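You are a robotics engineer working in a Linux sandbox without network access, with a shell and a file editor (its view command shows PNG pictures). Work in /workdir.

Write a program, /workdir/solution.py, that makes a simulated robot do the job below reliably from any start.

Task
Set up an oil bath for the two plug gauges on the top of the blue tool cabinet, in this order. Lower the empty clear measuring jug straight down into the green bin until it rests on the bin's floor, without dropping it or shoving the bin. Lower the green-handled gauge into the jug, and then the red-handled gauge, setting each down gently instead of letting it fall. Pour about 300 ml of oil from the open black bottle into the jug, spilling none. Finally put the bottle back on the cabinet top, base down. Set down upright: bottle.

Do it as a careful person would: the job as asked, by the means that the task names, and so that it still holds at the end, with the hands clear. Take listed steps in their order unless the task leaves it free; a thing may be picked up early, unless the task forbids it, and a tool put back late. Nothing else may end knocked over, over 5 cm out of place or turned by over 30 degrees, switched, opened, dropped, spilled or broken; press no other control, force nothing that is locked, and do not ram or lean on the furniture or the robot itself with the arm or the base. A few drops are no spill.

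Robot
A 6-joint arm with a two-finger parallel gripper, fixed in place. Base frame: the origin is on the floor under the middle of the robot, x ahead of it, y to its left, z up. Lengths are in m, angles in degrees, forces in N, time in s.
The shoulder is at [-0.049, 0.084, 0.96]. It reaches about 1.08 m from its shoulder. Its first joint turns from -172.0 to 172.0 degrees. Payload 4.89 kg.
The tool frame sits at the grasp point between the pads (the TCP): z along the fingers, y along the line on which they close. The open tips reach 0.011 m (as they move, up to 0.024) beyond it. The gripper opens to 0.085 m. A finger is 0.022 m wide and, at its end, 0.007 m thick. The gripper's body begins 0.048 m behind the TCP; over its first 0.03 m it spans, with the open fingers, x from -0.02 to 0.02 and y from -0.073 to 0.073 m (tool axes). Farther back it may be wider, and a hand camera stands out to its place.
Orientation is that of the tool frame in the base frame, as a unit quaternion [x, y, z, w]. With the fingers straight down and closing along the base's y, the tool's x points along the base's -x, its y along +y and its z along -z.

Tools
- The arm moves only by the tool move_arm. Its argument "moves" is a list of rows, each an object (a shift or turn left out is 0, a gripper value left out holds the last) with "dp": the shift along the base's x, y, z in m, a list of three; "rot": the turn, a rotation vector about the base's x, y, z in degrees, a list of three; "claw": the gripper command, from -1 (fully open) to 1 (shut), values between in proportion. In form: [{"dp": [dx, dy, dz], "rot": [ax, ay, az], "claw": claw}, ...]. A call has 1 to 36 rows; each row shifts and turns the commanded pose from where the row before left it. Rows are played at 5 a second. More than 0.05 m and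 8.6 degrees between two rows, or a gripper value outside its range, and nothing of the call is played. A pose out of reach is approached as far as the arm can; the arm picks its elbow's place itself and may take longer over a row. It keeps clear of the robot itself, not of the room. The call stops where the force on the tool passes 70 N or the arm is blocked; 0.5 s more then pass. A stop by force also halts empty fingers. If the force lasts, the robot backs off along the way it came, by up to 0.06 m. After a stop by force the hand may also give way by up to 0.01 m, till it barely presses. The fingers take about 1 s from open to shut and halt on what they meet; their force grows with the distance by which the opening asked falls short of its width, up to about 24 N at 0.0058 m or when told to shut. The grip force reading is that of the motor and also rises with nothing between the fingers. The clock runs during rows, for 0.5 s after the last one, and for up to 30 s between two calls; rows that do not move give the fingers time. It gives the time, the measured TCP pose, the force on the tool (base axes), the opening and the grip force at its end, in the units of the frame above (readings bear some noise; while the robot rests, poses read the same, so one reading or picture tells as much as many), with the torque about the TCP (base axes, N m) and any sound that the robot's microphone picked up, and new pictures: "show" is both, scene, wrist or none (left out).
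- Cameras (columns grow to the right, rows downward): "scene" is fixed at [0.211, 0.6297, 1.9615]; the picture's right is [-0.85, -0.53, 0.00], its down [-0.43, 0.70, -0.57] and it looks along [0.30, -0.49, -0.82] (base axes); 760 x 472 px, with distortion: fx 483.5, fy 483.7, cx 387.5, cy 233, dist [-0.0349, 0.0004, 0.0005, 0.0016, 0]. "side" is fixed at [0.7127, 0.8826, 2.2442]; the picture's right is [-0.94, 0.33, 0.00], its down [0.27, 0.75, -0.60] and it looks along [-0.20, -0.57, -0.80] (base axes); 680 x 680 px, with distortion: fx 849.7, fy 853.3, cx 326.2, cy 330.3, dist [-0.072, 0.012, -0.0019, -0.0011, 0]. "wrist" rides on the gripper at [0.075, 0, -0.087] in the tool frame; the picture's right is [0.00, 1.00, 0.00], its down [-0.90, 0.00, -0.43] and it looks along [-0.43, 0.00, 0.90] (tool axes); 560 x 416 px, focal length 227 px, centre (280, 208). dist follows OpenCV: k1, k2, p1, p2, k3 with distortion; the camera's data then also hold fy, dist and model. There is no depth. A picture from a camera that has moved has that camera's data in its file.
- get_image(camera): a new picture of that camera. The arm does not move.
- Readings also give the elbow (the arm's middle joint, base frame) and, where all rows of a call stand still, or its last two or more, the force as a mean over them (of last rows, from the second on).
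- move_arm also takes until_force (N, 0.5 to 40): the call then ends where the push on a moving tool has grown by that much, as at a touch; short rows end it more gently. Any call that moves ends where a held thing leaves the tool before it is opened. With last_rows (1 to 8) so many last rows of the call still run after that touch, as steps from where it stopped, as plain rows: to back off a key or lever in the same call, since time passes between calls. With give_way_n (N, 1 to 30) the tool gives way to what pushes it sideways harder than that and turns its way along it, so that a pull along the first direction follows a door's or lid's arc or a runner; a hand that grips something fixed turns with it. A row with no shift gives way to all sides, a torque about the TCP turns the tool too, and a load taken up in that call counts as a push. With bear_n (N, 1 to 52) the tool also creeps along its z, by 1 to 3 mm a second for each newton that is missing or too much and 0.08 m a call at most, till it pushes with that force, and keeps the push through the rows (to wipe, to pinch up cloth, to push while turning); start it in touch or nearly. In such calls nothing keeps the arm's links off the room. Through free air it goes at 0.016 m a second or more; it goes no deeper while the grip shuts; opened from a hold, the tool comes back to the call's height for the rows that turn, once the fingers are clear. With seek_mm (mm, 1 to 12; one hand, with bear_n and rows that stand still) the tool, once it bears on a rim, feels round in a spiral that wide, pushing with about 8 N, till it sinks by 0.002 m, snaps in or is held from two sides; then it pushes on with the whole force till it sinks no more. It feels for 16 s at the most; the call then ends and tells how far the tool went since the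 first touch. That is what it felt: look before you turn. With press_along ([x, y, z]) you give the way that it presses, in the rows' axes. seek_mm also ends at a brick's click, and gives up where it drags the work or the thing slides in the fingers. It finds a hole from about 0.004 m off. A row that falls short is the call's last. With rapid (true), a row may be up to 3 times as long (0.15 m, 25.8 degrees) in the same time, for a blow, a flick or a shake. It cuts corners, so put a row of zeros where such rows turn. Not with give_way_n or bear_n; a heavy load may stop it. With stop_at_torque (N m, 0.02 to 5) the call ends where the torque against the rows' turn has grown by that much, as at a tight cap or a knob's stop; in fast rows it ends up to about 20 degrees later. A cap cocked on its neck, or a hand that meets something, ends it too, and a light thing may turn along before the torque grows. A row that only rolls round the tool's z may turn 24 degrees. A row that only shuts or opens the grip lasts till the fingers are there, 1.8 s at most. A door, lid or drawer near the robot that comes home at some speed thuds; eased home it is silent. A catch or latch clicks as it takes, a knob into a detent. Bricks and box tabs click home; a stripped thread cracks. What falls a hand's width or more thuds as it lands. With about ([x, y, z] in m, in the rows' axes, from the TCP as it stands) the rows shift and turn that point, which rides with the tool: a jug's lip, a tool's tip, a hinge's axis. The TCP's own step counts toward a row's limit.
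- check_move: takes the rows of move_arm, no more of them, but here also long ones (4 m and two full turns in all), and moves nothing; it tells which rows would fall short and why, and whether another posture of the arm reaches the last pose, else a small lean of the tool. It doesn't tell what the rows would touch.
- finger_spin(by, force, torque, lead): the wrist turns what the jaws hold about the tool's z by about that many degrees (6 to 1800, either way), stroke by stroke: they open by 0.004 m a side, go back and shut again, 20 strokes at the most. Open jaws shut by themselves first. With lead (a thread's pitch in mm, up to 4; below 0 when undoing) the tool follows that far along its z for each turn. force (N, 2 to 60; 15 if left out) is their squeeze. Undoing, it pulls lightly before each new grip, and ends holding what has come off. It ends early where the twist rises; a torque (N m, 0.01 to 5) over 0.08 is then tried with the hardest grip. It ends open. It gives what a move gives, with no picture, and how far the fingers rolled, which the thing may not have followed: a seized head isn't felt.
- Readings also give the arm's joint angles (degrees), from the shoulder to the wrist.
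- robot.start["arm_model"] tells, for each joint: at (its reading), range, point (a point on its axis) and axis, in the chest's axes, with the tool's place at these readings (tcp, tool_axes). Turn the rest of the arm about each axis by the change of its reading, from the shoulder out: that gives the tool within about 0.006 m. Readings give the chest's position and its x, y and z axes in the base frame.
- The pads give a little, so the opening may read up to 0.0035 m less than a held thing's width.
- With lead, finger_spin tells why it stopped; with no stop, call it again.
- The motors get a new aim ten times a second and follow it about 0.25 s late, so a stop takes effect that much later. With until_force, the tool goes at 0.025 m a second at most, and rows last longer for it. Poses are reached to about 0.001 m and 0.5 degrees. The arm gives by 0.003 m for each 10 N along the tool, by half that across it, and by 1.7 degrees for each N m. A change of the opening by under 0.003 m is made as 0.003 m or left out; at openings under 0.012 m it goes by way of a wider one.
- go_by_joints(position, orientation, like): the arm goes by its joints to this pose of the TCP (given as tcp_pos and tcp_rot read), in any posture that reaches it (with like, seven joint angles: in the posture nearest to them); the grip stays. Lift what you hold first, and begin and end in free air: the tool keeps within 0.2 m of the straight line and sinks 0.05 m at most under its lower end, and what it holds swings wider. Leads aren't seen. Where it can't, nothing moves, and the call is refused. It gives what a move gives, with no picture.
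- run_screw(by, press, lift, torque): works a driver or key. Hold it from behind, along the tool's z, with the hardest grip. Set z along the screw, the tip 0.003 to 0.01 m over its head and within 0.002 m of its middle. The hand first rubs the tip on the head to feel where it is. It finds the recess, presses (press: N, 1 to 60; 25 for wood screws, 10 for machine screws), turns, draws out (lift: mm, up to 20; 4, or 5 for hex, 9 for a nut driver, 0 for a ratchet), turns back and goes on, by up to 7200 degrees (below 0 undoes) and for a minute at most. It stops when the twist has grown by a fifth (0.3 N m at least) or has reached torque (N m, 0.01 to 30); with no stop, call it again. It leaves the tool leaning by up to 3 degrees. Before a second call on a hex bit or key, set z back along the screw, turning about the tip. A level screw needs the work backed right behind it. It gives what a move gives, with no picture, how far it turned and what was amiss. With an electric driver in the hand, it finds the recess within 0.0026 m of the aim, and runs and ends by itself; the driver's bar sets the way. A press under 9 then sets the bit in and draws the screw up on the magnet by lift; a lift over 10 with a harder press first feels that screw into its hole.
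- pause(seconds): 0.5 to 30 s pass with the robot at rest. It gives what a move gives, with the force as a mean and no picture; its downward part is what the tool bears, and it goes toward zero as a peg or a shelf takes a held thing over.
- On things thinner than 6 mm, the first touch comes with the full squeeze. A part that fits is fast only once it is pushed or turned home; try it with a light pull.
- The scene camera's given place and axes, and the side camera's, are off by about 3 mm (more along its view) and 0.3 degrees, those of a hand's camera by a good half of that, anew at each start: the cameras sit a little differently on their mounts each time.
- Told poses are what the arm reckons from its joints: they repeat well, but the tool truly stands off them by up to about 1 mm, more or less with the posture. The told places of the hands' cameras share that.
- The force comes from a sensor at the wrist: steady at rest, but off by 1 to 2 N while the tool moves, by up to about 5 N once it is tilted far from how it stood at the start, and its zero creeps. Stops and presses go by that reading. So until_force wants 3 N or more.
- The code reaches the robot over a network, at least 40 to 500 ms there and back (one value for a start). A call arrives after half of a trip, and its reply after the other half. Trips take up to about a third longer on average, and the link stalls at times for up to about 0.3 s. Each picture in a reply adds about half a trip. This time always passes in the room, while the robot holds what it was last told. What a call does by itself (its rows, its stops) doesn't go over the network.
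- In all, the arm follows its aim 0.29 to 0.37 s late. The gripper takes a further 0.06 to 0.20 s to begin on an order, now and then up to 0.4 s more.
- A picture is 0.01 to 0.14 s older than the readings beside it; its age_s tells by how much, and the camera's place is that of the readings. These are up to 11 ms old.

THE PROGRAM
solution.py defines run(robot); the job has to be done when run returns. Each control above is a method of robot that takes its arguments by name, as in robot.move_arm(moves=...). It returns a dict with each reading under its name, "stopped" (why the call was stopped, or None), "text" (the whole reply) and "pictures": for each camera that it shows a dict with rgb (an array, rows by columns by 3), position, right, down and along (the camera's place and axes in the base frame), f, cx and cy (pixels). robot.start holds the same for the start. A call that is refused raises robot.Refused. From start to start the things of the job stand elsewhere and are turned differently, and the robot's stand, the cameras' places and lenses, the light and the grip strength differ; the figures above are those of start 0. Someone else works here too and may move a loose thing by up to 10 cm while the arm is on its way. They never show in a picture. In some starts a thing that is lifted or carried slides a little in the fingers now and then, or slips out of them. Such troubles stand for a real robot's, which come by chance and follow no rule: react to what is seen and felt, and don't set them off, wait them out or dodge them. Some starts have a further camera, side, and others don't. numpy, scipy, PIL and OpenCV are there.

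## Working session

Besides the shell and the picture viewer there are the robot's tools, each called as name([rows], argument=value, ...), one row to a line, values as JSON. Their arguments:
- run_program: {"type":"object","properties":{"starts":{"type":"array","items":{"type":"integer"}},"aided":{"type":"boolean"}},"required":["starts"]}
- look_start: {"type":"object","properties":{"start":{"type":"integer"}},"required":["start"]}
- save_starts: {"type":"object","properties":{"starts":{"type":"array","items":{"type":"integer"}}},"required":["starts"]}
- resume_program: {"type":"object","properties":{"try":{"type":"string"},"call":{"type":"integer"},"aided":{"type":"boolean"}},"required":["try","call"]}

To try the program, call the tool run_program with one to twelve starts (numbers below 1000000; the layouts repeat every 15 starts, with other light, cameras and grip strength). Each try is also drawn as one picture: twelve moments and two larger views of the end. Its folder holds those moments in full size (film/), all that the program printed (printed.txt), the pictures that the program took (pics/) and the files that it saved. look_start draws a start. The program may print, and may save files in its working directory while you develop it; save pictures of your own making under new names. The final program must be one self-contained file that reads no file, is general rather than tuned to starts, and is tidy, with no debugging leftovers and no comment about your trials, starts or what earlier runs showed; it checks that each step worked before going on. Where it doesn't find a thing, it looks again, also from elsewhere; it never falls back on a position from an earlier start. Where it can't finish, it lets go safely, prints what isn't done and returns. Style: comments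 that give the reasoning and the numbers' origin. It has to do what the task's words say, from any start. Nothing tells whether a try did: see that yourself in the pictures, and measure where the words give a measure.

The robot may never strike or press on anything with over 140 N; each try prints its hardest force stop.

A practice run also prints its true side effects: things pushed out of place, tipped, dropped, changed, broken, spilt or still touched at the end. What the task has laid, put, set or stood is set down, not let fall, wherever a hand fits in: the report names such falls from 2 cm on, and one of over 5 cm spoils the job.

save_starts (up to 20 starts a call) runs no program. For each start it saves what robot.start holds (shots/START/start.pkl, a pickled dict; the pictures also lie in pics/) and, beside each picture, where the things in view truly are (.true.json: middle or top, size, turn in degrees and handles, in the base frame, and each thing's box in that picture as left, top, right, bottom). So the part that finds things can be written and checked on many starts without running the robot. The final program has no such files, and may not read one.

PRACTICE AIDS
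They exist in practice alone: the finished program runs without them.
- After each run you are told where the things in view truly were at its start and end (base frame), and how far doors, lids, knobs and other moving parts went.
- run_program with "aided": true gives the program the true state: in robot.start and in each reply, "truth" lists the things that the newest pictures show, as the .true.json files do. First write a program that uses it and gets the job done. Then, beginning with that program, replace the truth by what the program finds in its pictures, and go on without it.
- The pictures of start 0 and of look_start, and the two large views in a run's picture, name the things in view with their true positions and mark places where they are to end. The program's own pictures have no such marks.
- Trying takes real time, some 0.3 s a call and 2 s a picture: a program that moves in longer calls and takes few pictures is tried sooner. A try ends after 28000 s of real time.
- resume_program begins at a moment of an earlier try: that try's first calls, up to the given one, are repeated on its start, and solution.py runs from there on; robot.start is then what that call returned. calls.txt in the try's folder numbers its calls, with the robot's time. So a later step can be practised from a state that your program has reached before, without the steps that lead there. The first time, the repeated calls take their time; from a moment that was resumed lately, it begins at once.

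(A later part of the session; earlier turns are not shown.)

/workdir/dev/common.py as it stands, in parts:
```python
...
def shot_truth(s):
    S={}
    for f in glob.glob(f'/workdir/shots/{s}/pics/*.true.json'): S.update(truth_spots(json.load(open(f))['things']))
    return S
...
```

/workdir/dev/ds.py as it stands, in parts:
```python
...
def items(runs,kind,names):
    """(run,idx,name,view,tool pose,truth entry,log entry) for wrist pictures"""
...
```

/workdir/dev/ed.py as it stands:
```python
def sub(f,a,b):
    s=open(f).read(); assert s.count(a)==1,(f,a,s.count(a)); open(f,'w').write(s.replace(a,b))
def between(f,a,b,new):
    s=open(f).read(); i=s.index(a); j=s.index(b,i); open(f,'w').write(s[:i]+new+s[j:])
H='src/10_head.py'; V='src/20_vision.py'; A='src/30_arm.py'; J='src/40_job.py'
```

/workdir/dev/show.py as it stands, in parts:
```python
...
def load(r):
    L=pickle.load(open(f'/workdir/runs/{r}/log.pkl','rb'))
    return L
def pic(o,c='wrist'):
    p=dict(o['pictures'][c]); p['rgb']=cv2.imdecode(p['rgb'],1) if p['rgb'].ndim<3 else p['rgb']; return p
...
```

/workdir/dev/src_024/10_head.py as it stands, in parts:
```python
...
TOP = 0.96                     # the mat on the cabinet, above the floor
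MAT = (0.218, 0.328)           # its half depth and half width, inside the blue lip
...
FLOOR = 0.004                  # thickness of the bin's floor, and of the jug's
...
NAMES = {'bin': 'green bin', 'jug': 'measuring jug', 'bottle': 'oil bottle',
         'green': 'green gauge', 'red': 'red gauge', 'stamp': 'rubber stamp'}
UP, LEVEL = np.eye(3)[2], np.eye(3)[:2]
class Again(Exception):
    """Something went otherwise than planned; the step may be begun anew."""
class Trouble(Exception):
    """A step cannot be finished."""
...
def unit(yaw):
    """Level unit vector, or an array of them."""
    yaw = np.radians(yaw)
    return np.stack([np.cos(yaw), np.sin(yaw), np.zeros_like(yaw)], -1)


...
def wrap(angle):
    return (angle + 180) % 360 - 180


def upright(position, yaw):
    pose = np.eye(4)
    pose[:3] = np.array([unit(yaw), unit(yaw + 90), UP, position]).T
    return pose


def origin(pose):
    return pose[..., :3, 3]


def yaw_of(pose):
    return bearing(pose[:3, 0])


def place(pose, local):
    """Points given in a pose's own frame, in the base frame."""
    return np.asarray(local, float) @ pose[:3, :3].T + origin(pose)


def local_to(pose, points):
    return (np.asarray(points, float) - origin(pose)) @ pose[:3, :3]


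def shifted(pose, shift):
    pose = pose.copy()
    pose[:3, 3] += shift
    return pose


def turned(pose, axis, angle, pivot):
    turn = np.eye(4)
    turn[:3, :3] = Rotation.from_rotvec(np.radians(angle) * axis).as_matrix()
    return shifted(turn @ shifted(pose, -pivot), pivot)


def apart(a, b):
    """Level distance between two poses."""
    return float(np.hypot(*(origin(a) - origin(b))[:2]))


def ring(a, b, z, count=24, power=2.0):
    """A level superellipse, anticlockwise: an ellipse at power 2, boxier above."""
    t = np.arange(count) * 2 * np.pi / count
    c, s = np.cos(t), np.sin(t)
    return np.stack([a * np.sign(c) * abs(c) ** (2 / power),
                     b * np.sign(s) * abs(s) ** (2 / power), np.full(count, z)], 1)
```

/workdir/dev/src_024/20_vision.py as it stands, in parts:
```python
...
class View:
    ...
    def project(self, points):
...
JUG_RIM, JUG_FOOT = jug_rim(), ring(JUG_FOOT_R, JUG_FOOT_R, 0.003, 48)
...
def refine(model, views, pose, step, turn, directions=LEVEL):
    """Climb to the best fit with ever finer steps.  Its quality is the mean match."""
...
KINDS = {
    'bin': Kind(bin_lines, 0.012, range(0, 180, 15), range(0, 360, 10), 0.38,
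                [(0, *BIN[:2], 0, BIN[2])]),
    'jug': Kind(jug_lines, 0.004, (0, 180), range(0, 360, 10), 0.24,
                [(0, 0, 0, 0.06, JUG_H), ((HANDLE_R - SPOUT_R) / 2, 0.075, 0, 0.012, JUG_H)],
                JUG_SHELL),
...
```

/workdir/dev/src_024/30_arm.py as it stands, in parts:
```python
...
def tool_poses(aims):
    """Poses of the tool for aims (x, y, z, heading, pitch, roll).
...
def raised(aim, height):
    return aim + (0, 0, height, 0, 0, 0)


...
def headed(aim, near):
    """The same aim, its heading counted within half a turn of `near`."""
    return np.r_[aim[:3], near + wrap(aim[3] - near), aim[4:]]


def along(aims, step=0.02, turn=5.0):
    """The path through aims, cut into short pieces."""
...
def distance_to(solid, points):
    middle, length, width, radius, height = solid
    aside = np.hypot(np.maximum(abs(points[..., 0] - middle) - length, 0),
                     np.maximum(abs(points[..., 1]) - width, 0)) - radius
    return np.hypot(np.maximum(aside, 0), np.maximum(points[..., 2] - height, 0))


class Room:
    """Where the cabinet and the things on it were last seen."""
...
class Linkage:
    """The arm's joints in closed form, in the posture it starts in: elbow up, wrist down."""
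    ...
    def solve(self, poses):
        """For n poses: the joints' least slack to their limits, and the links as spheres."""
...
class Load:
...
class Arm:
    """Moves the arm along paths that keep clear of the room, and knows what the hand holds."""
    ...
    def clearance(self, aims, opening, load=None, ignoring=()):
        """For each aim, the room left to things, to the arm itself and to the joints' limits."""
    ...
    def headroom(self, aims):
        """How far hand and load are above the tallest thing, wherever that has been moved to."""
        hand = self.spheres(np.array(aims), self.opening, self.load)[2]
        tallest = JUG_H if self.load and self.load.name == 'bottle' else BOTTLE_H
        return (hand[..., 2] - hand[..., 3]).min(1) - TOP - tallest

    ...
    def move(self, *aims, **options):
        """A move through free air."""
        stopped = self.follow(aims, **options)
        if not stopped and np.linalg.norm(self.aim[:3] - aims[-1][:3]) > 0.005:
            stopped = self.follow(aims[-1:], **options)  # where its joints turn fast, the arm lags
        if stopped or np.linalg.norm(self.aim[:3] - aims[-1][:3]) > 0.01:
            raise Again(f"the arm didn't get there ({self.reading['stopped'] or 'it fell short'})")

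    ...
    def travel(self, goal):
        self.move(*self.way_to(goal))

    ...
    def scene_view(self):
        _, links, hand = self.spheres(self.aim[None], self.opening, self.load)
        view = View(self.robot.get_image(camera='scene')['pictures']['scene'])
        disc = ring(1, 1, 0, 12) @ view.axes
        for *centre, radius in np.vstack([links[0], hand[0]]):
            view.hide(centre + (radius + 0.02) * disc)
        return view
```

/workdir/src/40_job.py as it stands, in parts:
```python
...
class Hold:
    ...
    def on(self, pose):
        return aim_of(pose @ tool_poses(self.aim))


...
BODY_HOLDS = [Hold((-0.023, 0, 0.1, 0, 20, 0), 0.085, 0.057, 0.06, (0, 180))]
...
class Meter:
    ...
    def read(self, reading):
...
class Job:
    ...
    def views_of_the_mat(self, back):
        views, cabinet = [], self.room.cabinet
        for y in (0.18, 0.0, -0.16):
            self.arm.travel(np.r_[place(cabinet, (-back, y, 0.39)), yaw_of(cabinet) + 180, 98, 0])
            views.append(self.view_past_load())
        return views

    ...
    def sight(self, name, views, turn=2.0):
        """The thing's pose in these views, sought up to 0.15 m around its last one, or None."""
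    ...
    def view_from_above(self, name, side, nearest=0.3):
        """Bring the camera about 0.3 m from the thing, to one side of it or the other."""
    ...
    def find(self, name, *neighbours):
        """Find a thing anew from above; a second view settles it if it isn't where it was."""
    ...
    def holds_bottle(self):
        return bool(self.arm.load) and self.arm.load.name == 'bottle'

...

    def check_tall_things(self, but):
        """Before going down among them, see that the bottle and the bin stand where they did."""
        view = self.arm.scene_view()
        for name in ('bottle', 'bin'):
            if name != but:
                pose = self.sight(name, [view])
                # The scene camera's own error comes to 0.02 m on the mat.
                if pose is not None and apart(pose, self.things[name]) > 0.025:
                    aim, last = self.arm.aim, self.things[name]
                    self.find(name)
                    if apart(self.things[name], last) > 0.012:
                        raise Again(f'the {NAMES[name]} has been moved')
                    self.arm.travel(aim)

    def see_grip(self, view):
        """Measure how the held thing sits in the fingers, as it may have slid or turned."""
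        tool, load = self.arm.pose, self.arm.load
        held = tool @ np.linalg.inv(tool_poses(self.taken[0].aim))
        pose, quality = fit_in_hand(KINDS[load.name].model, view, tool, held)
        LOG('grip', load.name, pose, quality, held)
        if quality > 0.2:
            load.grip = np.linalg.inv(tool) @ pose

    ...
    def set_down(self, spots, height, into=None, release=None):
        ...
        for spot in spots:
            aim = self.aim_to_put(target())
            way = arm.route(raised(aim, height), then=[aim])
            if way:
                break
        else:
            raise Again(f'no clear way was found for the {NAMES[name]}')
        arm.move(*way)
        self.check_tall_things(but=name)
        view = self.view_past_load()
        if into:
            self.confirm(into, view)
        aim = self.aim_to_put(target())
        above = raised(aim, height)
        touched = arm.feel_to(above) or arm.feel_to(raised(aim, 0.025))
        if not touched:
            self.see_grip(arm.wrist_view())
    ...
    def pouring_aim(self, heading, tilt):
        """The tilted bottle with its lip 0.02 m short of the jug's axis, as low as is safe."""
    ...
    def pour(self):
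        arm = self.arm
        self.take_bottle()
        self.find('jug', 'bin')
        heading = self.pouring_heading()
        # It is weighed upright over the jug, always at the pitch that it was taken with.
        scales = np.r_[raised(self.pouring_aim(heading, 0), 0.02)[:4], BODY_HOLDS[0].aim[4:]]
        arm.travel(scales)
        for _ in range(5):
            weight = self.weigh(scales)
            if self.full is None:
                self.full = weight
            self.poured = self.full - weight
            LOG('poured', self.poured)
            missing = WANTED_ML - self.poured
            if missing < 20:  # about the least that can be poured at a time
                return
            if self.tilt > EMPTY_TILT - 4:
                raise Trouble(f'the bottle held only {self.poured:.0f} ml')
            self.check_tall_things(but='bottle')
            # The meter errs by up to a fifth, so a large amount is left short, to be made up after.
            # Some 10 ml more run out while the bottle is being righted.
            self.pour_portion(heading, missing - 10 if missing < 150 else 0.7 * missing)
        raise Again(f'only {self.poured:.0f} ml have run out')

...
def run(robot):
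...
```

View /tmp/a.png

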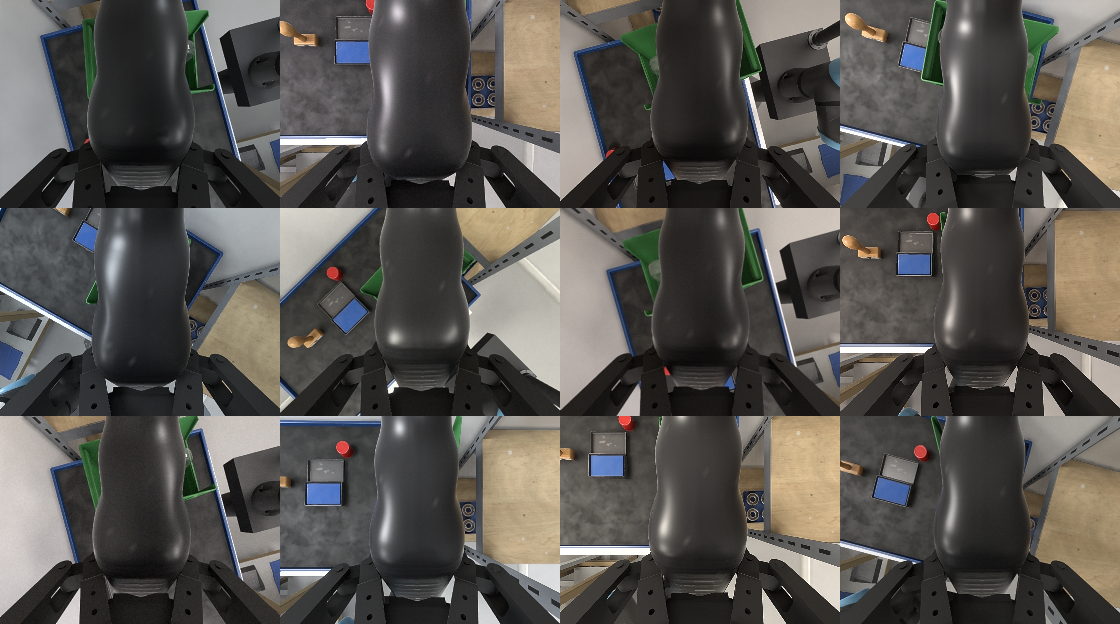

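```bash
cd /workdir; cat > dev/t52.py <<'EOF'
# does the scene picture at the weighing pose show the bin?
from show import *
rng=np.random.default_rng(0); ims=[]
for r in sys.argv[1:]:
    L=load(r); things={}; done=False; weighed=False
    for k,a in L:
        if k=='start': start=a; continue
        if k=='log':
            if a[0]=='sight' and not weighed: things[a[1]]=a[4]
            elif a[0]=='weigh': weighed=True
            continue
        if 'tcp_rot' in a[1]: rd=a[1]
        if k=='get_image' and a[0]['camera']=='scene' and weighed and not done:
            done=True; p=pic(a[1],'scene')
            class Rb:
                def get_image(s,camera): return {'pictures':{'scene':p}}
            Rb.start=start; Jb=Job(Rb()); Jb.arm.reading=rd
            Jb.arm.load=Load('bottle',np.linalg.inv(tool_poses(BODY_HOLDS[0].aim)),.057)
            v=Jb.arm.scene_view(); out=[]
            c=v.project(origin(things['bin'])).astype(int); im=np.pad(p['rgb'],((100,100),(100,100),(0,0)))
            ims.append(im[c[1]-20:c[1]+160,c[0]-20:c[0]+220,::-1])
            for d in (0,.03,.06,.09):
                Jb.things=dict(things); Jb.things['bin']=shifted(things['bin'],d*unit(rng.uniform(0,360)))
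                f=Jb.sight('bin',[v])
                out.append('none' if f is None else '%.0f/%.0f'%(apart(f,things['bin'])*1e3,apart(f,Jb.things['bin'])*1e3))
            q=refine(bin_lines,[v],things['bin'],.003,0)
            print(r,'q %.2f seen %d'%(q.quality,q.seen),out,'side' in start['pictures'])
EOF
cd dev; python t52.py $(ls ../runs | grep -E '^02[34]')
```

```text
023_start15 q 0.53 seen 131 ['1/1', '1/30', '6/60', '5/90'] True
023_start16 q 0.51 seen 129 ['14/14', '14/44', '12/59', '12/97'] True
023_start17 q 0.55 seen 139 ['7/7', '7/23', '7/54', '7/85'] True
023_start18 q 0.54 seen 125 ['5/5', '5/31', '5/55', '5/94'] True
023_start19 q 0.51 seen 142 ['10/10', '10/35', '9/52', '10/88'] True
023_start20 q 0.55 seen 139 ['7/7', '7/26', '7/65', '7/95'] True
023_start21 q 0.56 seen 132 ['6/6', '6/35', '6/59', '6/89'] True
023_start22 q 0.53 seen 138 ['6/6', '6/26', '7/55', '7/95'] True
023_start23 q 0.61 seen 138 ['9/9', '9/39', '9/62', '9/81'] True
023_start24 q 0.48 seen 135 ['3/3', '3/33', '2/62', '2/88'] True
023_start25 q 0.48 seen 146 ['8/8', '8/38', '8/62', '8/98'] True
023_start29 q 0.55 seen 146 ['2/2', '1/29', '1/59', '1/91'] True
024_start100 q 0.56 seen 117 ['7/7', '6/25', '7/54', '7/96'] True
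024_start101 q 0.49 seen 136 ['8/8', '8/31', '8/68', '8/94'] True
024_start102 q 0.45 seen 95 ['14/14', '14/44', '14/49', '14/93'] True
024_start103 q 0.58 seen 140 ['9/9', '9/32', '9/56', '9/96'] True
024_start104 q 0.55 seen 145 ['1/1', '1/29', '1/61', '1/91'] True
024_start105 q 0.54 seen 121 ['16/16', '17/25', '16/72', '16/99'] True
024_start106 q 0.46 seen 143 ['3/3', '3/32', '3/59', '3/88'] True
024_start107 q 0.58 seen 132 ['1/1', '1/30', '1/60', '1/90'] True
024_start108 q 0.35 seen 64 ['7/7', 'none', 'none', 'none'] True
024_start109 q 0.46 seen 140 ['5/5', '5/26', '4/56', '5/87'] True
024_start110 q 0.56 seen 141 ['13/13', '13/42', '13/70', '13/97'] True
024_start111 q 0.45 seen 151 ['7/7', '7/37', '7/64', '7/94'] True
```

```bash
cd /workdir; python - <<'EOF'
import sys; sys.path.insert(0,'dev')
from ed import *
between(J,"    def check_tall_things(self, but):","    def see_grip",
'''    def check_tall_things(self, but):
        """Before going down among them, see that the bottle and the bin stand where they did."""
        view = self.arm.scene_view()
        for name in {'bottle': ['bin']}.get(but, ['bottle', 'bin']):
            aim, last, pose = self.arm.aim, self.things[name], self.sight(name, [view])
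            # The scene camera's own error comes to 0.02 m on the mat.  If it shows nothing, the
            # hand's camera will from close by, unless the bottle is in front of that.
            if self.holds_bottle() if pose is None else apart(pose, last) > 0.025:
                self.find(name)
                if apart(self.things[name], last) > 0.012:
                    raise Again(f'the {NAMES[name]} has been moved')
                self.arm.travel(aim)

'''.replace("def check_tall_things(self, but):","def check_tall_things(self):").replace("{'bottle': ['bin']}.get(but, ['bottle', 'bin'])","['bin'] if self.holds_bottle() else ['bottle', 'bin']"))
sub(J,"self.check_tall_things(but=name)","self.check_tall_things()")
sub(J,"self.check_tall_things(but='bottle')","self.check_tall_things()")
EOF
cat > dev/t53.py <<'EOF'
from common import *
for s in range(15):
    T=shot_truth(s); C=T['cabinet']
    print(s,'cab',np.round(origin(C)[:2],2),round(yaw_of(C)),*['%s(%.2f %.2f %.0f)'%(k[:3],*local_to(C,origin(T[k]))[:2],wrap(yaw_of(T[k])-yaw_of(C))) for k in ('jug','bin','bottle','green','red','pad','stamp','lid') if k in T])
EOF
cd dev; python t53.py
```

```text
0 cab [0.62 0.12] 0 jug(-0.13 0.18 -90) bin(-0.06 -0.21 92) bot(-0.12 -0.02 157) gre(0.06 0.22 97) red(0.15 0.17 8)
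1 cab [0.62 0.12] 0 jug(-0.14 0.23 86) bin(-0.02 -0.25 2) bot(-0.17 0.04 -75) gre(0.15 0.16 37) red(0.08 0.23 76)
2 cab [0.67 0.07] 0 jug(-0.13 0.18 99) bin(-0.02 -0.20 8) bot(-0.11 0.02 134) gre(0.14 0.19 69) red(0.18 0.25 64)
3 cab [0.62 0.07] 0 jug(-0.13 0.23 -117) bin(-0.03 -0.22 -180) bot(0.03 -0.10 1) gre(0.11 0.25 -45) red(0.14 0.16 148)
4 cab [0.62 0.12] 0 jug(-0.14 0.24 110) bin(0.03 -0.25 -6) bot(-0.15 0.06 13) gre(0.19 0.12 3) red(0.17 0.25 -128)
5 cab [0.62 0.02] 0 jug(-0.11 0.24 116) bin(-0.03 -0.22 -173) bot(-0.15 0.07 -161) gre(0.17 0.24 108) red(0.15 0.18 159)
6 cab [0.62 0.02] 0 jug(-0.11 0.25 -175) bin(0.07 -0.21 28) bot(-0.15 -0.11 -41) gre(0.19 0.17 131) red(0.14 0.06 53)
7 cab [0.62 0.07] 0 jug(-0.10 0.25 155) bin(-0.03 -0.20 -178) bot(-0.13 -0.02 143) gre(0.11 0.10 -43) red(0.10 0.24 -171)
8 cab [0.62 0.02] 0 jug(-0.03 0.23 161) bin(-0.04 -0.23 7) bot(-0.09 -0.06 171) gre(0.14 0.30 38) red(0.18 0.17 -117)
9 cab [0.62 0.07] 0 jug(-0.08 0.25 -90) bin(0.07 -0.18 -3) bot(-0.13 0.09 -161) gre(0.18 0.16 51) red(0.16 0.29 -1)
10 cab [0.62 0.07] 0 jug(-0.15 0.18 -35) bin(-0.04 -0.16 169) bot(-0.11 -0.00 0) gre(0.18 0.17 -159) red(0.20 0.27 -103)
11 cab [0.57 0.07] 0 jug(-0.10 0.20 32) bin(-0.01 -0.20 -2) bot(-0.13 0.02 156) gre(0.12 0.26 -49) red(0.20 0.13 -110)
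12 cab [0.57 0.07] 0 jug(-0.12 0.21 3) bin(-0.10 -0.20 4) bot(-0.14 -0.03 60) gre(0.02 0.32 -71) red(0.14 0.30 177)
13 cab [0.62 0.12] 0 jug(-0.15 0.20 -105) bin(0.05 -0.19 -87) bot(-0.16 -0.10 95) gre(0.19 0.16 -135) red(0.01 0.21 6)
14 cab [0.42 0.52] 45 jug(-0.17 0.17 90) bin(0.01 -0.15 -178) bot(-0.10 0.02 -91) gre(0.17 0.14 0) red(0.20 0.06 -162)
```

```bash
cd /workdir; cat > dev/t54.py <<'EOF'
# kinematic dry run of the whole job on random layouts, with perfect seeing
from common import *
import io,contextlib,multiprocessing as mp
D=pickle.load(open('/workdir/shots/0/start.pkl','rb'))
PAD=(0,.055,.045,0,.02); LID=(0,0,0,.017,.02)
def foot(name,pose):
    if name=='pad': return place(pose,np.vstack([ring(.055*f,.045*f,.01,24,8) for f in (.5,1)]))
    if name=='lid': return place(pose,ring(.017,.017,.01))
    return place(pose,np.vstack([ring(l+r,w+r,.01,32,2 if l==0 else 8 if name!='jug' else 4)+(m,0,0) for m,l,w,r,h in KINDS[name].solids]))
def solids(n): return [PAD] if n=='pad' else [LID] if n=='lid' else KINDS[n].solids
def layout(seed):
    g=np.random.default_rng(seed); U=g.uniform
    C=upright((g.choice([.568,.618,.618,.668]),g.choice([.02,.07,.12]),TOP),0) if g.random()>.12 else turned(upright((.668,.07,TOP),0),UP,g.choice([45,45,-45,20,-20]),np.zeros(3))
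    while True:
        px,py=U(0,.09),U(0,.09)
        S=dict(bin=(U(-.1,.08),U(-.25,-.15),g.choice([0,0,0,180,180,180,90,-90])+g.normal()*10),jug=(U(-.17,-.03),U(.16,.26),U(0,360)),bottle=(U(-.17,.04),U(-.12,.1),U(0,360)),
               pad=(px,py,0),stamp=(px,py+.14,0),lid=(px+.1,py-.06,0),green=(U(0,.2),U(.06,.315),0),red=(U(0,.2),U(.06,.315),0))
        T={k:C@upright((x,y,0),a) for k,(x,y,a) in S.items()}; ok=True
        for a in T:
            f=foot(a,T[a])
            if (abs(local_to(C,f if a!='jug' else place(T[a],JUG_FOOT))[:,:2])>np.array(MAT)+.008).any(): ok=False;break
            for b in T:
                gap=.005 if {a,b}<= {'pad','stamp','lid'} else .02
                if b!=a and min(distance_to(s,local_to(T[b],f)).min() for s in solids(b))<gap: ok=False;break
            if not ok: break
        if ok: return C,T
def trial(seed):
    C,T=layout(seed); flat={k:T.pop(k) for k in ('pad','lid')}
    class Rb:
        start=D; Refused=KeyError
        def check_move(s,moves): return {'text':'every row is in reach'}
        def pause(s,seconds): return J.arm.reading
    J=Job(Rb()); A=J.arm; worst=[9]
    def go(aim):
        P=tool_poses(aim); A.reading=dict(A.reading,tcp_pos=origin(P),tcp_rot=Rotation.from_matrix(P[:3,:3]).as_quat(),stopped=None)
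    def follow(aims,step=0,turn=0,**o):
        path=along([headed(A.aim,aims[0][3]),*aims]); sl=A.linkage.solve(tool_poses(path))[0].min(); worst[0]=min(worst[0],sl)
        if o.get('until_force') and step==.002: go(raised(aims[-1],.012)); return True
        go(aims[-1]); return False
    A.follow=follow
    def setop(w):
        if w==0: w=cur[0].width
        A.reading=dict(A.reading,opening=w)
    A.set_opening=setop; cur=[None]; ch=J.choose
    def choose(*a): r=ch(*a); cur[0]=r[1]; return r
    J.choose=choose
    A.wrist_view=A.scene_view=J.view_past_load=lambda:1
    J.see_grip=lambda v:None; J.sight=lambda n,v,turn=0:J.things[n]
    def mapmat(views):
        others={**flat,**{k:v for k,v in J.things.items()}}
        J.is_bare=lambda p:(abs(local_to(C,p)[:,:2])<np.array(MAT)-.012).all() and all(distance_to(s,local_to(others[k],p+.005*UP)).min()>.014 for k in others if k!='bottle' for s in solids(k))
    J.map_the_mat=mapmat
    def survey():
        J.room=A.room=Room(C); J.things=J.room.things; J.views_of_the_mat(.14); J.things.update(T); mapmat(0)
    J.survey=survey; st=[0]
    def weigh(aim): A.move(aim); return st[0]
    J.weigh=weigh
    def portion(h,p):
        aims=[J.pouring_aim(h,t) for t in (15,30,44,55,65,75,85,95)]; A.move(*aims); c=A.clearance(aims,A.opening,A.load).min()
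        if c<Arm.TIGHT: print('tight pour %.3f'%c)
        A.move(*aims[::-1]); st[0]-=300
    J.pour_portion=portion
    def oil():
        if len(J.view_from_above('jug',5)+J.view_from_above('jug',-5))<2: print('no level view')
    J.check_oil=oil
    global Job_
    out=io.StringIO(); t=time.process_time()
    with contextlib.redirect_stdout(out):
        try: run_with(J)
        except Exception as e:
            import traceback; print(traceback.format_exc()[-600:])
    lines=out.getvalue().splitlines()
    return seed,[l for i,l in enumerate(lines) if l not in lines[:i] and l!='Done.'],worst[0],time.process_time()-t
def run_with(J):
    g=dict(globals()); g['Job']=lambda r:J
    type(run)(run.__code__,g)(None)
if __name__=='__main__':
    seeds=range(int(sys.argv[1]),int(sys.argv[2])) if len(sys.argv)==3 else map(int,sys.argv[2:])
    with mp.Pool(os.cpu_count()) as p: R=p.map(trial,list(seeds),1)
    for s,l,w,t in R:
        if l or w<-1: print(s,'slack %.0f'%w,'%.0fs'%t,' | '.join(x[:110] for x in l if not x.startswith('Not done')),'FAIL' if any(x.startswith('Not') for x in l) else '')
    print(len(R),'failed',sum(any(x.startswith('Not') for x in l) for _,l,_,_ in R),'max time',max(r[3] for r in R))
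EOF
nproc; cd dev; export OMP_NUM_THREADS=1 OPENBLAS_NUM_THREADS=1; time timeout 550 python t54.py 0 24
```

```text
2
1 slack 9 3s                   ~~~~~~^^^^^^^^^^^^^^^^^^^^^^^^^^^^^^^^^^^^^^^^^^^^^^^^^^^^^ |   File "/workdir/src/20_vision.py", line 271, in refine |     fit = best_near(model, views, pose, angles, step, 5, directions) |   File "/workdir/src/20_vision.py", line 260, in best_near |     total, seen = match(model, views, trial, shifts, step) |                   ~~~~~^^^^^^^^^^^^^^^^^^^^^^^^^^^^^^^^^^^ |   File "/workdir/src/20_vision.py", line 227, in match |     step_px = step * view.pixels_per_m(place(pose, (0, 0, 0.1))) |                      ^^^^^^^^^^^^^^^^^ | AttributeError: 'int' object has no attribute 'pixels_per_m' |  
3 slack 9 3s                   ~~~~~~^^^^^^^^^^^^^^^^^^^^^^^^^^^^^^^^^^^^^^^^^^^^^^^^^^^^^ |   File "/workdir/src/20_vision.py", line 271, in refine |     fit = best_near(model, views, pose, angles, step, 5, directions) |   File "/workdir/src/20_vision.py", line 260, in best_near |     total, seen = match(model, views, trial, shifts, step) |                   ~~~~~^^^^^^^^^^^^^^^^^^^^^^^^^^^^^^^^^^^ |   File "/workdir/src/20_vision.py", line 227, in match |     step_px = step * view.pixels_per_m(place(pose, (0, 0, 0.1))) |                      ^^^^^^^^^^^^^^^^^ | AttributeError: 'int' object has no attribute 'pixels_per_m' |  
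4 slack 4 2s                   ~~~~~~^^^^^^^^^^^^^^^^^^^^^^^^^^^^^^^^^^^^^^^^^^^^^^^^^^^^^ |   File "/workdir/src/20_vision.py", line 271, in refine |     fit = best_near(model, views, pose, angles, step, 5, directions) |   File "/workdir/src/20_vision.py", line 260, in best_near |     total, seen = match(model, views, trial, shifts, step) |                   ~~~~~^^^^^^^^^^^^^^^^^^^^^^^^^^^^^^^^^^^ |   File "/workdir/src/20_vision.py", line 227, in match |     step_px = step * view.pixels_per_m(place(pose, (0, 0, 0.1))) |                      ^^^^^^^^^^^^^^^^^ | AttributeError: 'int' object has no attribute 'pixels_per_m' |  
5 slack -3 6s  
7 slack -12 3s                   ~~~~~~^^^^^^^^^^^^^^^^^^^^^^^^^^^^^^^^^^^^^^^^^^^^^^^^^^^^^ |   File "/workdir/src/20_vision.py", line 271, in refine |     fit = best_near(model, views, pose, angles, step, 5, directions) |   File "/workdir/src/20_vision.py", line 260, in best_near |     total, seen = match(model, views, trial, shifts, step) |                   ~~~~~^^^^^^^^^^^^^^^^^^^^^^^^^^^^^^^^^^^ |   File "/workdir/src/20_vision.py", line 227, in match |     step_px = step * view.pixels_per_m(place(pose, (0, 0, 0.1))) |                      ^^^^^^^^^^^^^^^^^ | AttributeError: 'int' object has no attribute 'pixels_per_m' |  
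9 slack 9 3s                   ~~~~~~^^^^^^^^^^^^^^^^^^^^^^^^^^^^^^^^^^^^^^^^^^^^^^^^^^^^^ |   File "/workdir/src/20_vision.py", line 271, in refine |     fit = best_near(model, views, pose, angles, step, 5, directions) |   File "/workdir/src/20_vision.py", line 260, in best_near |     total, seen = match(model, views, trial, shifts, step) |                   ~~~~~^^^^^^^^^^^^^^^^^^^^^^^^^^^^^^^^^^^ |   File "/workdir/src/20_vision.py", line 227, in match |     step_px = step * view.pixels_per_m(place(pose, (0, 0, 0.1))) |                      ^^^^^^^^^^^^^^^^^ | AttributeError: 'int' object has no attribute 'pixels_per_m' |  
10 slack 9 3s                   ~~~~~~^^^^^^^^^^^^^^^^^^^^^^^^^^^^^^^^^^^^^^^^^^^^^^^^^^^^^ |   File "/workdir/src/20_vision.py", line 271, in refine |     fit = best_near(model, views, pose, angles, step, 5, directions) |   File "/workdir/src/20_vision.py", line 260, in best_near |     total, seen = match(model, views, trial, shifts, step) |                   ~~~~~^^^^^^^^^^^^^^^^^^^^^^^^^^^^^^^^^^^ |   File "/workdir/src/20_vision.py", line 227, in match |     step_px = step * view.pixels_per_m(place(pose, (0, 0, 0.1))) |                      ^^^^^^^^^^^^^^^^^ | AttributeError: 'int' object has no attribute 'pixels_per_m' |  
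11 slack 9 3s                   ~~~~~~^^^^^^^^^^^^^^^^^^^^^^^^^^^^^^^^^^^^^^^^^^^^^^^^^^^^^ |   File "/workdir/src/20_vision.py", line 271, in refine |     fit = best_near(model, views, pose, angles, step, 5, directions) |   File "/workdir/src/20_vision.py", line 260, in best_near |     total, seen = match(model, views, trial, shifts, step) |                   ~~~~~^^^^^^^^^^^^^^^^^^^^^^^^^^^^^^^^^^^ |   File "/workdir/src/20_vision.py", line 227, in match |     step_px = step * view.pixels_per_m(place(pose, (0, 0, 0.1))) |                      ^^^^^^^^^^^^^^^^^ | AttributeError: 'int' object has no attribute 'pixels_per_m' |  
12 slack 9 2s                   ~~~~~~^^^^^^^^^^^^^^^^^^^^^^^^^^^^^^^^^^^^^^^^^^^^^^^^^^^^^ |   File "/workdir/src/20_vision.py", line 271, in refine |     fit = best_near(model, views, pose, angles, step, 5, directions) |   File "/workdir/src/20_vision.py", line 260, in best_near |     total, seen = match(model, views, trial, shifts, step) |                   ~~~~~^^^^^^^^^^^^^^^^^^^^^^^^^^^^^^^^^^^ |   File "/workdir/src/20_vision.py", line 227, in match |     step_px = step * view.pixels_per_m(place(pose, (0, 0, 0.1))) |                      ^^^^^^^^^^^^^^^^^ | AttributeError: 'int' object has no attribute 'pixels_per_m' |  
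13 slack 3 2s                   ~~~~~~^^^^^^^^^^^^^^^^^^^^^^^^^^^^^^^^^^^^^^^^^^^^^^^^^^^^^ |   File "/workdir/src/20_vision.py", line 271, in refine |     fit = best_near(model, views, pose, angles, step, 5, directions) |   File "/workdir/src/20_vision.py", line 260, in best_near |     total, seen = match(model, views, trial, shifts, step) |                   ~~~~~^^^^^^^^^^^^^^^^^^^^^^^^^^^^^^^^^^^ |   File "/workdir/src/20_vision.py", line 227, in match |     step_px = step * view.pixels_per_m(place(pose, (0, 0, 0.1))) |                      ^^^^^^^^^^^^^^^^^ | AttributeError: 'int' object has no attribute 'pixels_per_m' |  
14 slack 4 3s                   ~~~~~~^^^^^^^^^^^^^^^^^^^^^^^^^^^^^^^^^^^^^^^^^^^^^^^^^^^^^ |   File "/workdir/src/20_vision.py", line 271, in refine |     fit = best_near(model, views, pose, angles, step, 5, directions) |   File "/workdir/src/20_vision.py", line 260, in best_near |     total, seen = match(model, views, trial, shifts, step) |                   ~~~~~^^^^^^^^^^^^^^^^^^^^^^^^^^^^^^^^^^^ |   File "/workdir/src/20_vision.py", line 227, in match |     step_px = step * view.pixels_per_m(place(pose, (0, 0, 0.1))) |                      ^^^^^^^^^^^^^^^^^ | AttributeError: 'int' object has no attribute 'pixels_per_m' |  
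15 slack 5 4s                   ~~~~~~^^^^^^^^^^^^^^^^^^^^^^^^^^^^^^^^^^^^^^^^^^^^^^^^^^^^^ |   File "/workdir/src/20_vision.py", line 271, in refine |     fit = best_near(model, views, pose, angles, step, 5, directions) |   File "/workdir/src/20_vision.py", line 260, in best_near |     total, seen = match(model, views, trial, shifts, step) |                   ~~~~~^^^^^^^^^^^^^^^^^^^^^^^^^^^^^^^^^^^ |   File "/workdir/src/20_vision.py", line 227, in match |     step_px = step * view.pixels_per_m(place(pose, (0, 0, 0.1))) |                      ^^^^^^^^^^^^^^^^^ | AttributeError: 'int' object has no attribute 'pixels_per_m' |  
16 slack 9 3s                   ~~~~~~^^^^^^^^^^^^^^^^^^^^^^^^^^^^^^^^^^^^^^^^^^^^^^^^^^^^^ |   File "/workdir/src/20_vision.py", line 271, in refine |     fit = best_near(model, views, pose, angles, step, 5, directions) |   File "/workdir/src/20_vision.py", line 260, in best_near |     total, seen = match(model, views, trial, shifts, step) |                   ~~~~~^^^^^^^^^^^^^^^^^^^^^^^^^^^^^^^^^^^ |   File "/workdir/src/20_vision.py", line 227, in match |     step_px = step * view.pixels_per_m(place(pose, (0, 0, 0.1))) |                      ^^^^^^^^^^^^^^^^^ | AttributeError: 'int' object has no attribute 'pixels_per_m' |  
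23 slack 9 2s                   ~~~~~~^^^^^^^^^^^^^^^^^^^^^^^^^^^^^^^^^^^^^^^^^^^^^^^^^^^^^ |   File "/workdir/src/20_vision.py", line 271, in refine |     fit = best_near(model, views, pose, angles, step, 5, directions) |   File "/workdir/src/20_vision.py", line 260, in best_near |     total, seen = match(model, views, trial, shifts, step) |                   ~~~~~^^^^^^^^^^^^^^^^^^^^^^^^^^^^^^^^^^^ |   File "/workdir/src/20_vision.py", line 227, in match |     step_px = step * view.pixels_per_m(place(pose, (0, 0, 0.1))) |                      ^^^^^^^^^^^^^^^^^ | AttributeError: 'int' object has no attribute 'pixels_per_m' |  
24 failed 0 max time 12.378889991
real	1m8.140s
user	2m11.688s
sys	0m2.165s
```

```bash
cd /workdir/dev; export OMP_NUM_THREADS=1 OPENBLAS_NUM_THREADS=1; python - <<'EOF'
s=open('t54.py').read()
s=s.replace("import traceback; print(traceback.format_exc()[-600:])","import traceback; print('CRASH',[f.name for f in traceback.extract_tb(e.__traceback__)][3:8],repr(e)[:40])")
open('t54.py','w').write(s)
EOF
python t54.py x 3 4 9
```

```text
3 slack 9 3s CRASH ['attempt', '<lambda>', 'gauge_into_jug', 'find', 'search_the_mat'] AttributeError("'int' object has no  
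4 slack 4 3s CRASH ['attempt', '<lambda>', 'gauge_into_jug', 'find', 'search_the_mat'] AttributeError("'int' object has no  
9 slack 9 3s CRASH ['attempt', '<lambda>', 'gauge_into_jug', 'find', 'search_the_mat'] AttributeError("'int' object has no  
3 failed 0 max time 3.372725803
```

```bash
cd /workdir/dev; export OMP_NUM_THREADS=1 OPENBLAS_NUM_THREADS=1; cat > /tmp/d.py <<'EOF'
import sys; sys.path.insert(0,'/workdir/dev')
import t54; from t54 import *
np.set_printoptions(suppress=True,precision=3)
def stm(self,names):
    a=self.arm; print(names,'load',a.load and a.load.name,'aim',a.aim,'room',a.clearance([a.aim],a.opening,a.load),'op',a.opening,{k:np.round(local_to(self.room.cabinet,origin(v))[:2],2) for k,v in self.things.items()},origin(self.room.cabinet),file=sys.stderr)
    raise Trouble('x')
Job.search_the_mat=stm
for s in (3,4,9): trial(s)
EOF
python /tmp/d.py
```

```text
['red'] load None aim [  0.566   0.312   1.138  91.266 110.      0.   ] room [0.006] op 0.027 {'bin': array([-0.05, -0.23]), 'jug': array([-0.03, -0.23]), 'bottle': array([-0.1 ,  0.06]), 'stamp': array([0.06, 0.15]), 'green': array([-0.05, -0.25]), 'red': array([0.11, 0.25])} [0.423 0.522 0.96 ]
['green'] load None aim [  0.682  -0.145   1.256 180.     98.     -0.   ] room [0.08] op 0.022 {'bin': array([ 0.02, -0.17]), 'jug': array([ 0.03, -0.17]), 'bottle': array([-0.11, -0.01]), 'stamp': array([0.06, 0.17]), 'green': array([0.17, 0.22]), 'red': array([0.16, 0.31])} [0.668 0.07  0.96 ]
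['red'] load None aim [  0.705  -0.168   1.138 265.641 110.      0.   ] room [0.006] op 0.027 {'bin': array([ 0.02, -0.21]), 'jug': array([ 0.04, -0.21]), 'bottle': array([-0.16,  0.05]), 'stamp': array([0.05, 0.17]), 'green': array([ 0.04, -0.19]), 'red': array([0.17, 0.19])} [0.668 0.02  0.96 ]
```

```bash
cd /workdir/dev; export OMP_NUM_THREADS=1 OPENBLAS_NUM_THREADS=1; cat > /tmp/d.py <<'EOF'
import sys; sys.path.insert(0,'/workdir/dev')
import t54; from t54 import *
np.set_printoptions(suppress=True,precision=3)
for s in range(15):
    d=pickle.load(open(f'/workdir/shots/{s}/start.pkl','rb')); print(Linkage(d).shoulder,np.round(d['tcp_pos'],2),end=';')
def stm(self,names):
    a=self.arm; name=names[0]; print(name,origin(self.things[name]),file=sys.stderr)
    gaze=np.array((-.22,.15,1))
    for dist in (.3,.38,.46):
      eye=(0.075, 0, -0.087) + dist * gaze / np.linalg.norm(gaze); o=[]
      for t in (0,60,-60,120,-120):
        aim=np.array([0,0,0,yaw_of(self.room.cabinet)+180+t,98,0.]); aim[:3]=place(self.things[name],(0,0,.09))-place(tool_poses(aim),eye)
        o.append('%.3f %.3f %.0f'%(a.headroom([aim])[0],a.clearance([aim],a.opening)[0],a.linkage.solve(tool_poses([aim]))[0][0]))
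      print(dist,o,file=sys.stderr)
    raise Trouble('x')
Job.search_the_mat=stm
for s in (4,9): trial(s)
EOF
python /tmp/d.py
```

```text
[ 0.06 -0.    0.96] [0.16 0.35 1.32];[0.06 0.   0.96] [0.23 0.31 1.32];[0.06 0.   0.96] [0.35 0.17 1.32];[ 0.06 -0.    0.96] [0.35 0.17 1.32];[0.06 0.   0.96] [ 0.38 -0.06  1.32];[0.06 0.   0.96] [ 0.34 -0.19  1.37];[ 0.06 -0.    0.96] [ 0.37 -0.12  1.32];[ 0.06 -0.    0.96] [0.39 0.01 1.38];[0.06 0.   0.96] [0.32 0.22 1.32];[ 0.06 -0.    0.96] [ 0.37 -0.1   1.35];[0.06 0.   0.96] [0.38 0.08 1.32];[ 0.06 -0.    0.96] [ 0.35 -0.17  1.32];[0.06 0.   0.96] [0.32 0.23 1.32];[0.06 0.   0.96] [0.38 0.08 1.32];[0.06 0.   0.96] [0.16 0.35 1.34];green [0.843 0.291 0.96 ]
0.3 ['0.055 -0.024 -12', '0.055 -0.030 -12', '0.055 -0.024 -12', '0.055 -0.061 -12', '0.055 -0.024 -12']
0.38 ['0.129 -0.024 -12', '0.129 -0.026 -12', '0.129 -0.024 -12', '0.129 -0.085 -12', '0.129 -0.024 -12']
0.46 ['0.203 -0.024 -12', '0.203 -0.024 -12', '0.203 -0.024 -12', '0.203 -0.109 -12', '0.203 -0.024 -12']
red [0.837 0.207 0.96 ]
0.3 ['0.056 -0.024 -12', '0.056 -0.024 -12', '0.056 -0.024 -12', '0.056 -0.055 -12', '0.056 -0.024 -12']
0.38 ['0.130 -0.024 -12', '0.130 -0.024 -12', '0.130 -0.024 -12', '0.130 -0.079 -12', '0.130 -0.024 -12']
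0.46 ['0.204 -0.024 -12', '0.204 -0.024 -12', '0.204 -0.024 -12', '0.204 -0.103 -12', '0.204 -0.024 -12']
```

```bash
cd /workdir/dev; export OMP_NUM_THREADS=1 OPENBLAS_NUM_THREADS=1; python - <<'EOF'
s=open('t54.py').read()
s=s.replace("    J.survey=survey; st=[0]\n","    J.survey=survey; st=[0]\n    def stm(names):\n        if A.load or names[0] not in ('red','green'): print('search',names,A.load and A.load.name)\n        J.views_of_the_mat(.14); return []\n    J.search_the_mat=stm\n")
open('t54.py','w').write(s)
EOF
time timeout 570 python t54.py 0 100 | cut -c1-260
```

```text
5 slack -3 7s  
7 slack -12 10s  
25 slack 9 6s search ['bin'] jug | lowering the green gauge into the jug: the hand has no room at the green gauge FAIL
29 slack 9 10s search ['bin'] jug | lowering the green gauge into the jug: the hand has no room at the green gauge FAIL
34 slack 8 85s putting the bottle back: no clear way was found for the oil bottle | letting go: no clear way was found for the oil bottle | The oil bottle is still held, for want of a safe place. FAIL
61 slack -2 9s  
89 slack -12 8s  
90 slack -2 7s  
100 failed 3 max time 85.31635958300001
real	9m9.400s
user	17m21.562s
sys	0m25.116s
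```

```bash
cd /workdir/dev; export OMP_NUM_THREADS=1 OPENBLAS_NUM_THREADS=1; cat > /tmp/d.py <<'EOF'
import sys; sys.path.insert(0,'/workdir/dev')
import t54; from t54 import *
import traceback
np.set_printoptions(suppress=True,precision=3)
mv=Arm.move
def move(self,*aims,**o):
    path=along([headed(self.aim,aims[0][3]),*aims]); sl=self.linkage.solve(tool_poses(path))[0]
    if sl.min()<-1: print('   slack %.0f'%sl.min(),[f.name for f in traceback.extract_stack()][-4:-1],path[0],path[sl.argmin()],path[-1],file=sys.stderr)
    return mv(self,*aims,**o)
Arm.move=move
for s in map(int,sys.argv[1:]):
    C,T=layout(s); print(s,'cab',np.round(origin(C)[:2],2),round(yaw_of(C)),*['%s(%.2f %.2f %.0f)'%(k[:3],*local_to(C,origin(T[k]))[:2],wrap(yaw_of(T[k])-yaw_of(C))) for k in ('jug','bin','bottle','green','red','stamp')],file=sys.stderr)
    if s not in (25,29,34): trial(s)
EOF
python /tmp/d.py 25 29 34 5 7 61 89 90
```

```text
25 cab [0.67 0.02] 0 jug(-0.13 0.17 -117) bin(0.08 -0.22 -179) bot(-0.06 -0.01 109) gre(0.14 0.19 0) red(0.12 0.28 0) sta(0.06 0.22 0)
29 cab [ 0.52 -0.42] -45 jug(-0.16 0.24 58) bin(0.07 -0.23 4) bot(-0.03 -0.07 -20) gre(0.17 0.20 0) red(0.13 0.27 0) sta(0.00 0.19 0)
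34 cab [0.42 0.52] 45 jug(-0.16 0.21 80) bin(-0.00 -0.20 158) bot(-0.17 -0.05 124) gre(0.16 0.16 0) red(0.12 0.25 0) sta(0.03 0.22 0)
5 cab [0.57 0.12] 0 jug(-0.16 0.21 29) bin(-0.02 -0.18 -160) bot(-0.16 -0.05 64) gre(0.10 0.30 0) red(0.04 0.31 0) sta(0.08 0.14 0)
   slack -3 ['gauge_into_jug', 'find', 'view_from_above'] [  0.669   0.421   1.1   180.    110.      0.   ] [  0.669   0.421   1.35  180.    110.      0.   ] [  0.436  -0.125   1.315 180.    110.      0.   ]
7 cab [0.62 0.12] 0 jug(-0.11 0.21 -18) bin(-0.03 -0.16 -103) bot(-0.12 0.06 -116) gre(0.14 0.22 0) red(0.19 0.14 0) sta(0.04 0.22 0)
   slack -12 ['jug_into_bin', 'find', 'view_from_above'] [  0.563   0.349   1.14  107.338  90.      4.5  ] [  0.563   0.349   1.35  107.338  90.      4.5  ] [  0.561  -0.049   1.334 120.     90.      4.5  ]
61 cab [0.67 0.12] 0 jug(-0.14 0.25 76) bin(-0.09 -0.22 8) bot(-0.12 0.06 146) gre(0.19 0.26 0) red(0.01 0.16 0) sta(0.08 0.21 0)
   slack -2 ['jug_into_bin', 'find', 'view_from_above'] [  0.511   0.423   1.14  201.111  90.      4.5  ] [  0.511   0.423   1.35  201.111  90.      4.5  ] [  0.588  -0.128   1.334 210.     90.      4.5  ]
89 cab [0.62 0.12] 0 jug(-0.11 0.23 -37) bin(-0.04 -0.21 -94) bot(-0.15 0.01 -9) gre(0.11 0.15 0) red(0.18 0.11 0) sta(0.02 0.15 0)
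   slack -12 ['jug_into_bin', 'find', 'view_from_above'] [ 0.56   0.348  1.14  87.539 90.     4.5  ] [ 0.56   0.348  1.35  87.539 90.     4.5  ] [ 0.541 -0.085  1.334 90.    90.     4.5  ]
90 cab [0.57 0.12] 0 jug(-0.04 0.20 -47) bin(-0.04 -0.21 -174) bot(-0.16 0.03 12) gre(0.04 0.31 0) red(0.19 0.09 0) sta(0.08 0.15 0)
   slack -2 ['jug_into_bin', 'find', 'view_from_above'] [ 0.581  0.309  1.14  77.535 90.     4.5  ] [ 0.581  0.309  1.35  77.535 90.     4.5  ] [ 0.492 -0.088  1.334 90.    90.     4.5  ]
```

```bash
cd /workdir/dev; export OMP_NUM_THREADS=1 OPENBLAS_NUM_THREADS=1; cat > /tmp/d.py <<'EOF'
import sys; sys.path.insert(0,'/workdir/dev')
import t54; from t54 import *
np.set_printoptions(suppress=True,precision=3,linewidth=200)
ch=Job.choose
def choose(self,name,holds,later=None):
    r=ch(self,name,holds,later)
    if r[0]<Arm.TIGHT and name!='bottle':
        print(name,'pick',ch(self,name,holds)[0],'later',[later(h) for h in holds],origin(self.things['jug']),file=sys.stderr)
        for h in holds:
          for lift in (0,.1,.18):
            print(h.aim[4],lift,np.array([self.arm.linkage.solve(tool_poses([raised(h.on(upright(origin(self.things['jug'])+FLOOR*UP-.023*unit(y),y)),lift)]))[0][0] for y in yaw_of(self.room.cabinet)+np.arange(0,360,30)]).round(),file=sys.stderr)
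        raise Trouble('x')
    return r
Job.choose=choose
for s in map(int,sys.argv[1:]): trial(s)
EOF
python /tmp/d.py 25 29; python - <<'EOF'
from common import *
d=pickle.load(open('/workdir/shots/0/start.pkl','rb')); L=Linkage(d); print(L.upper,L.fore,L.aside,L.wrist,L.hand,L.limits.tolist())
EOF
```

```text
0.42498610802065945 0.3919451145971728 0.13397613000000003 0.10005863999999999 0.24203239999999998 [[-95.0, 170.0], [-95.0, 112.0], [12.0, 164.0], [0.0, 273.0], [12.0, 168.0], [-175.0, 175.0]]green pick 0.028810539227537006 later [np.float64(-0.004844789240179978), np.float64(-0.005094042269152908)] [ 0.761 -0.199  0.964]
110 0 [18. 34. 45. 43. 47. 57. 65. 61. 52. 42. 25. -2.]
110 0.1 [-12.   8.  26.  39.  48.  52.  52.  47.  36.  22.   0. -12.]
110 0.18 [-12. -12. -12.  20.  33.  38.  37.  30.  15. -12. -12. -12.]
102 0 [20. 41. 46. 51. 54. 57. 57. 54. 50. 45. 27. -2.]
102 0.1 [15. 21. 28. 35. 40. 42. 42. 39. 33. 26. 19. -2.]
102 0.18 [-12. -12.  -8.  12.  20.  24.  23.  18.   8. -12. -12. -12.]
green pick 0.033487392984578354 later [np.float64(-0.024), np.float64(-0.024)] [ 0.424 -0.646  0.964]
110 0 [18. 28. 29. 28. 27. 24. 22. 20. 19. 20. 22. -2.]
110 0.1 [-12.  -6.  21.  28.  27.  24.  22.  20.  19.  16. -12. -12.]
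110 0.18 [-12. -12. -12.  15.  27.  24.  22.  20.   8. -12. -12. -12.]
102 0 [20. 26. 26. 26. 25. 24. 23. 22. 22. 22. 23. -1.]
102 0.1 [ 8. 15. 23. 26. 25. 24. 23. 22. 22. 21. 12. -1.]
102 0.18 [-12. -12. -12.   4.  15.  19.  18.  13.  -3. -12. -12. -12.]
```

```bash
cd /workdir/dev; export OMP_NUM_THREADS=1 OPENBLAS_NUM_THREADS=1; cat > /tmp/d.py <<'EOF'
import sys; sys.path.insert(0,'/workdir/dev')
import t54; from t54 import *
np.set_printoptions(suppress=True,precision=3,linewidth=200)
rt=Arm.route
def route(self,goal,then=()):
    w=rt(self,goal,then)
    if self.load and self.load.name=='bottle':
        print('from',self.aim,'%.3f'%self.clearance([self.aim],self.opening,self.load)[0],'to',goal,'%.3f'%self.clearance([goal],self.opening,self.load)[0],None if w is None else len(w),file=sys.stderr)
        if w is None:
            n[0]+=1
            for h in (.1,.2,.3): print('   up',h,self.clearance([raised(goal,h)],self.opening,self.load),self.linkage.solve(tool_poses([raised(goal,h)]))[0],file=sys.stderr)
            if n[0]>2: raise SystemExit
    return w
n=[0]
Arm.route=route
for s in map(int,sys.argv[1:]): trial(s)
EOF
python /tmp/d.py 34
```

```text
from [  0.34    0.369   1.217 168.536  90.     -0.   ] 0.016 to [  0.338   0.38    1.227 135.     90.      0.   ] 0.026 4
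from [  0.322   0.397   1.1   -45.     20.     -0.   ] 0.016 to [  0.355   0.248   1.269 105.     45.      0.   ] 0.075 6
from [  0.355   0.248   1.269 105.     45.      0.   ] 0.075 to [ 0.545  0.332  1.231 60.    20.     0.   ] 0.022 4
from [  0.355   0.248   1.269 105.     45.      0.   ] 0.075 to [ 0.545  0.332  1.251 60.    20.     0.   ] 0.042 2
from [ 0.545  0.332  1.251 60.    20.    -0.   ] 0.042 to [  0.322   0.397   1.11  -45.     20.      0.   ] 0.026 None
   up 0.1 [0.033] [16.731]
   up 0.2 [0.027] [16.731]
   up 0.3 [0.014] [14.08]
from [ 0.545  0.332  1.251 60.    20.    -0.   ] 0.042 to [  0.322   0.397   1.11  -45.     20.      0.   ] 0.026 None
   up 0.1 [0.033] [16.731]
   up 0.2 [0.027] [16.731]
   up 0.3 [0.014] [14.08]
from [ 0.545  0.332  1.251 60.    20.    -0.   ] 0.042 to [  0.308   0.411   1.11  -45.     20.      0.   ] 0.026 None
   up 0.1 [0.03] [18.1]
   up 0.2 [0.019] [18.1]
   up 0.3 [0.005] [9.708]
```

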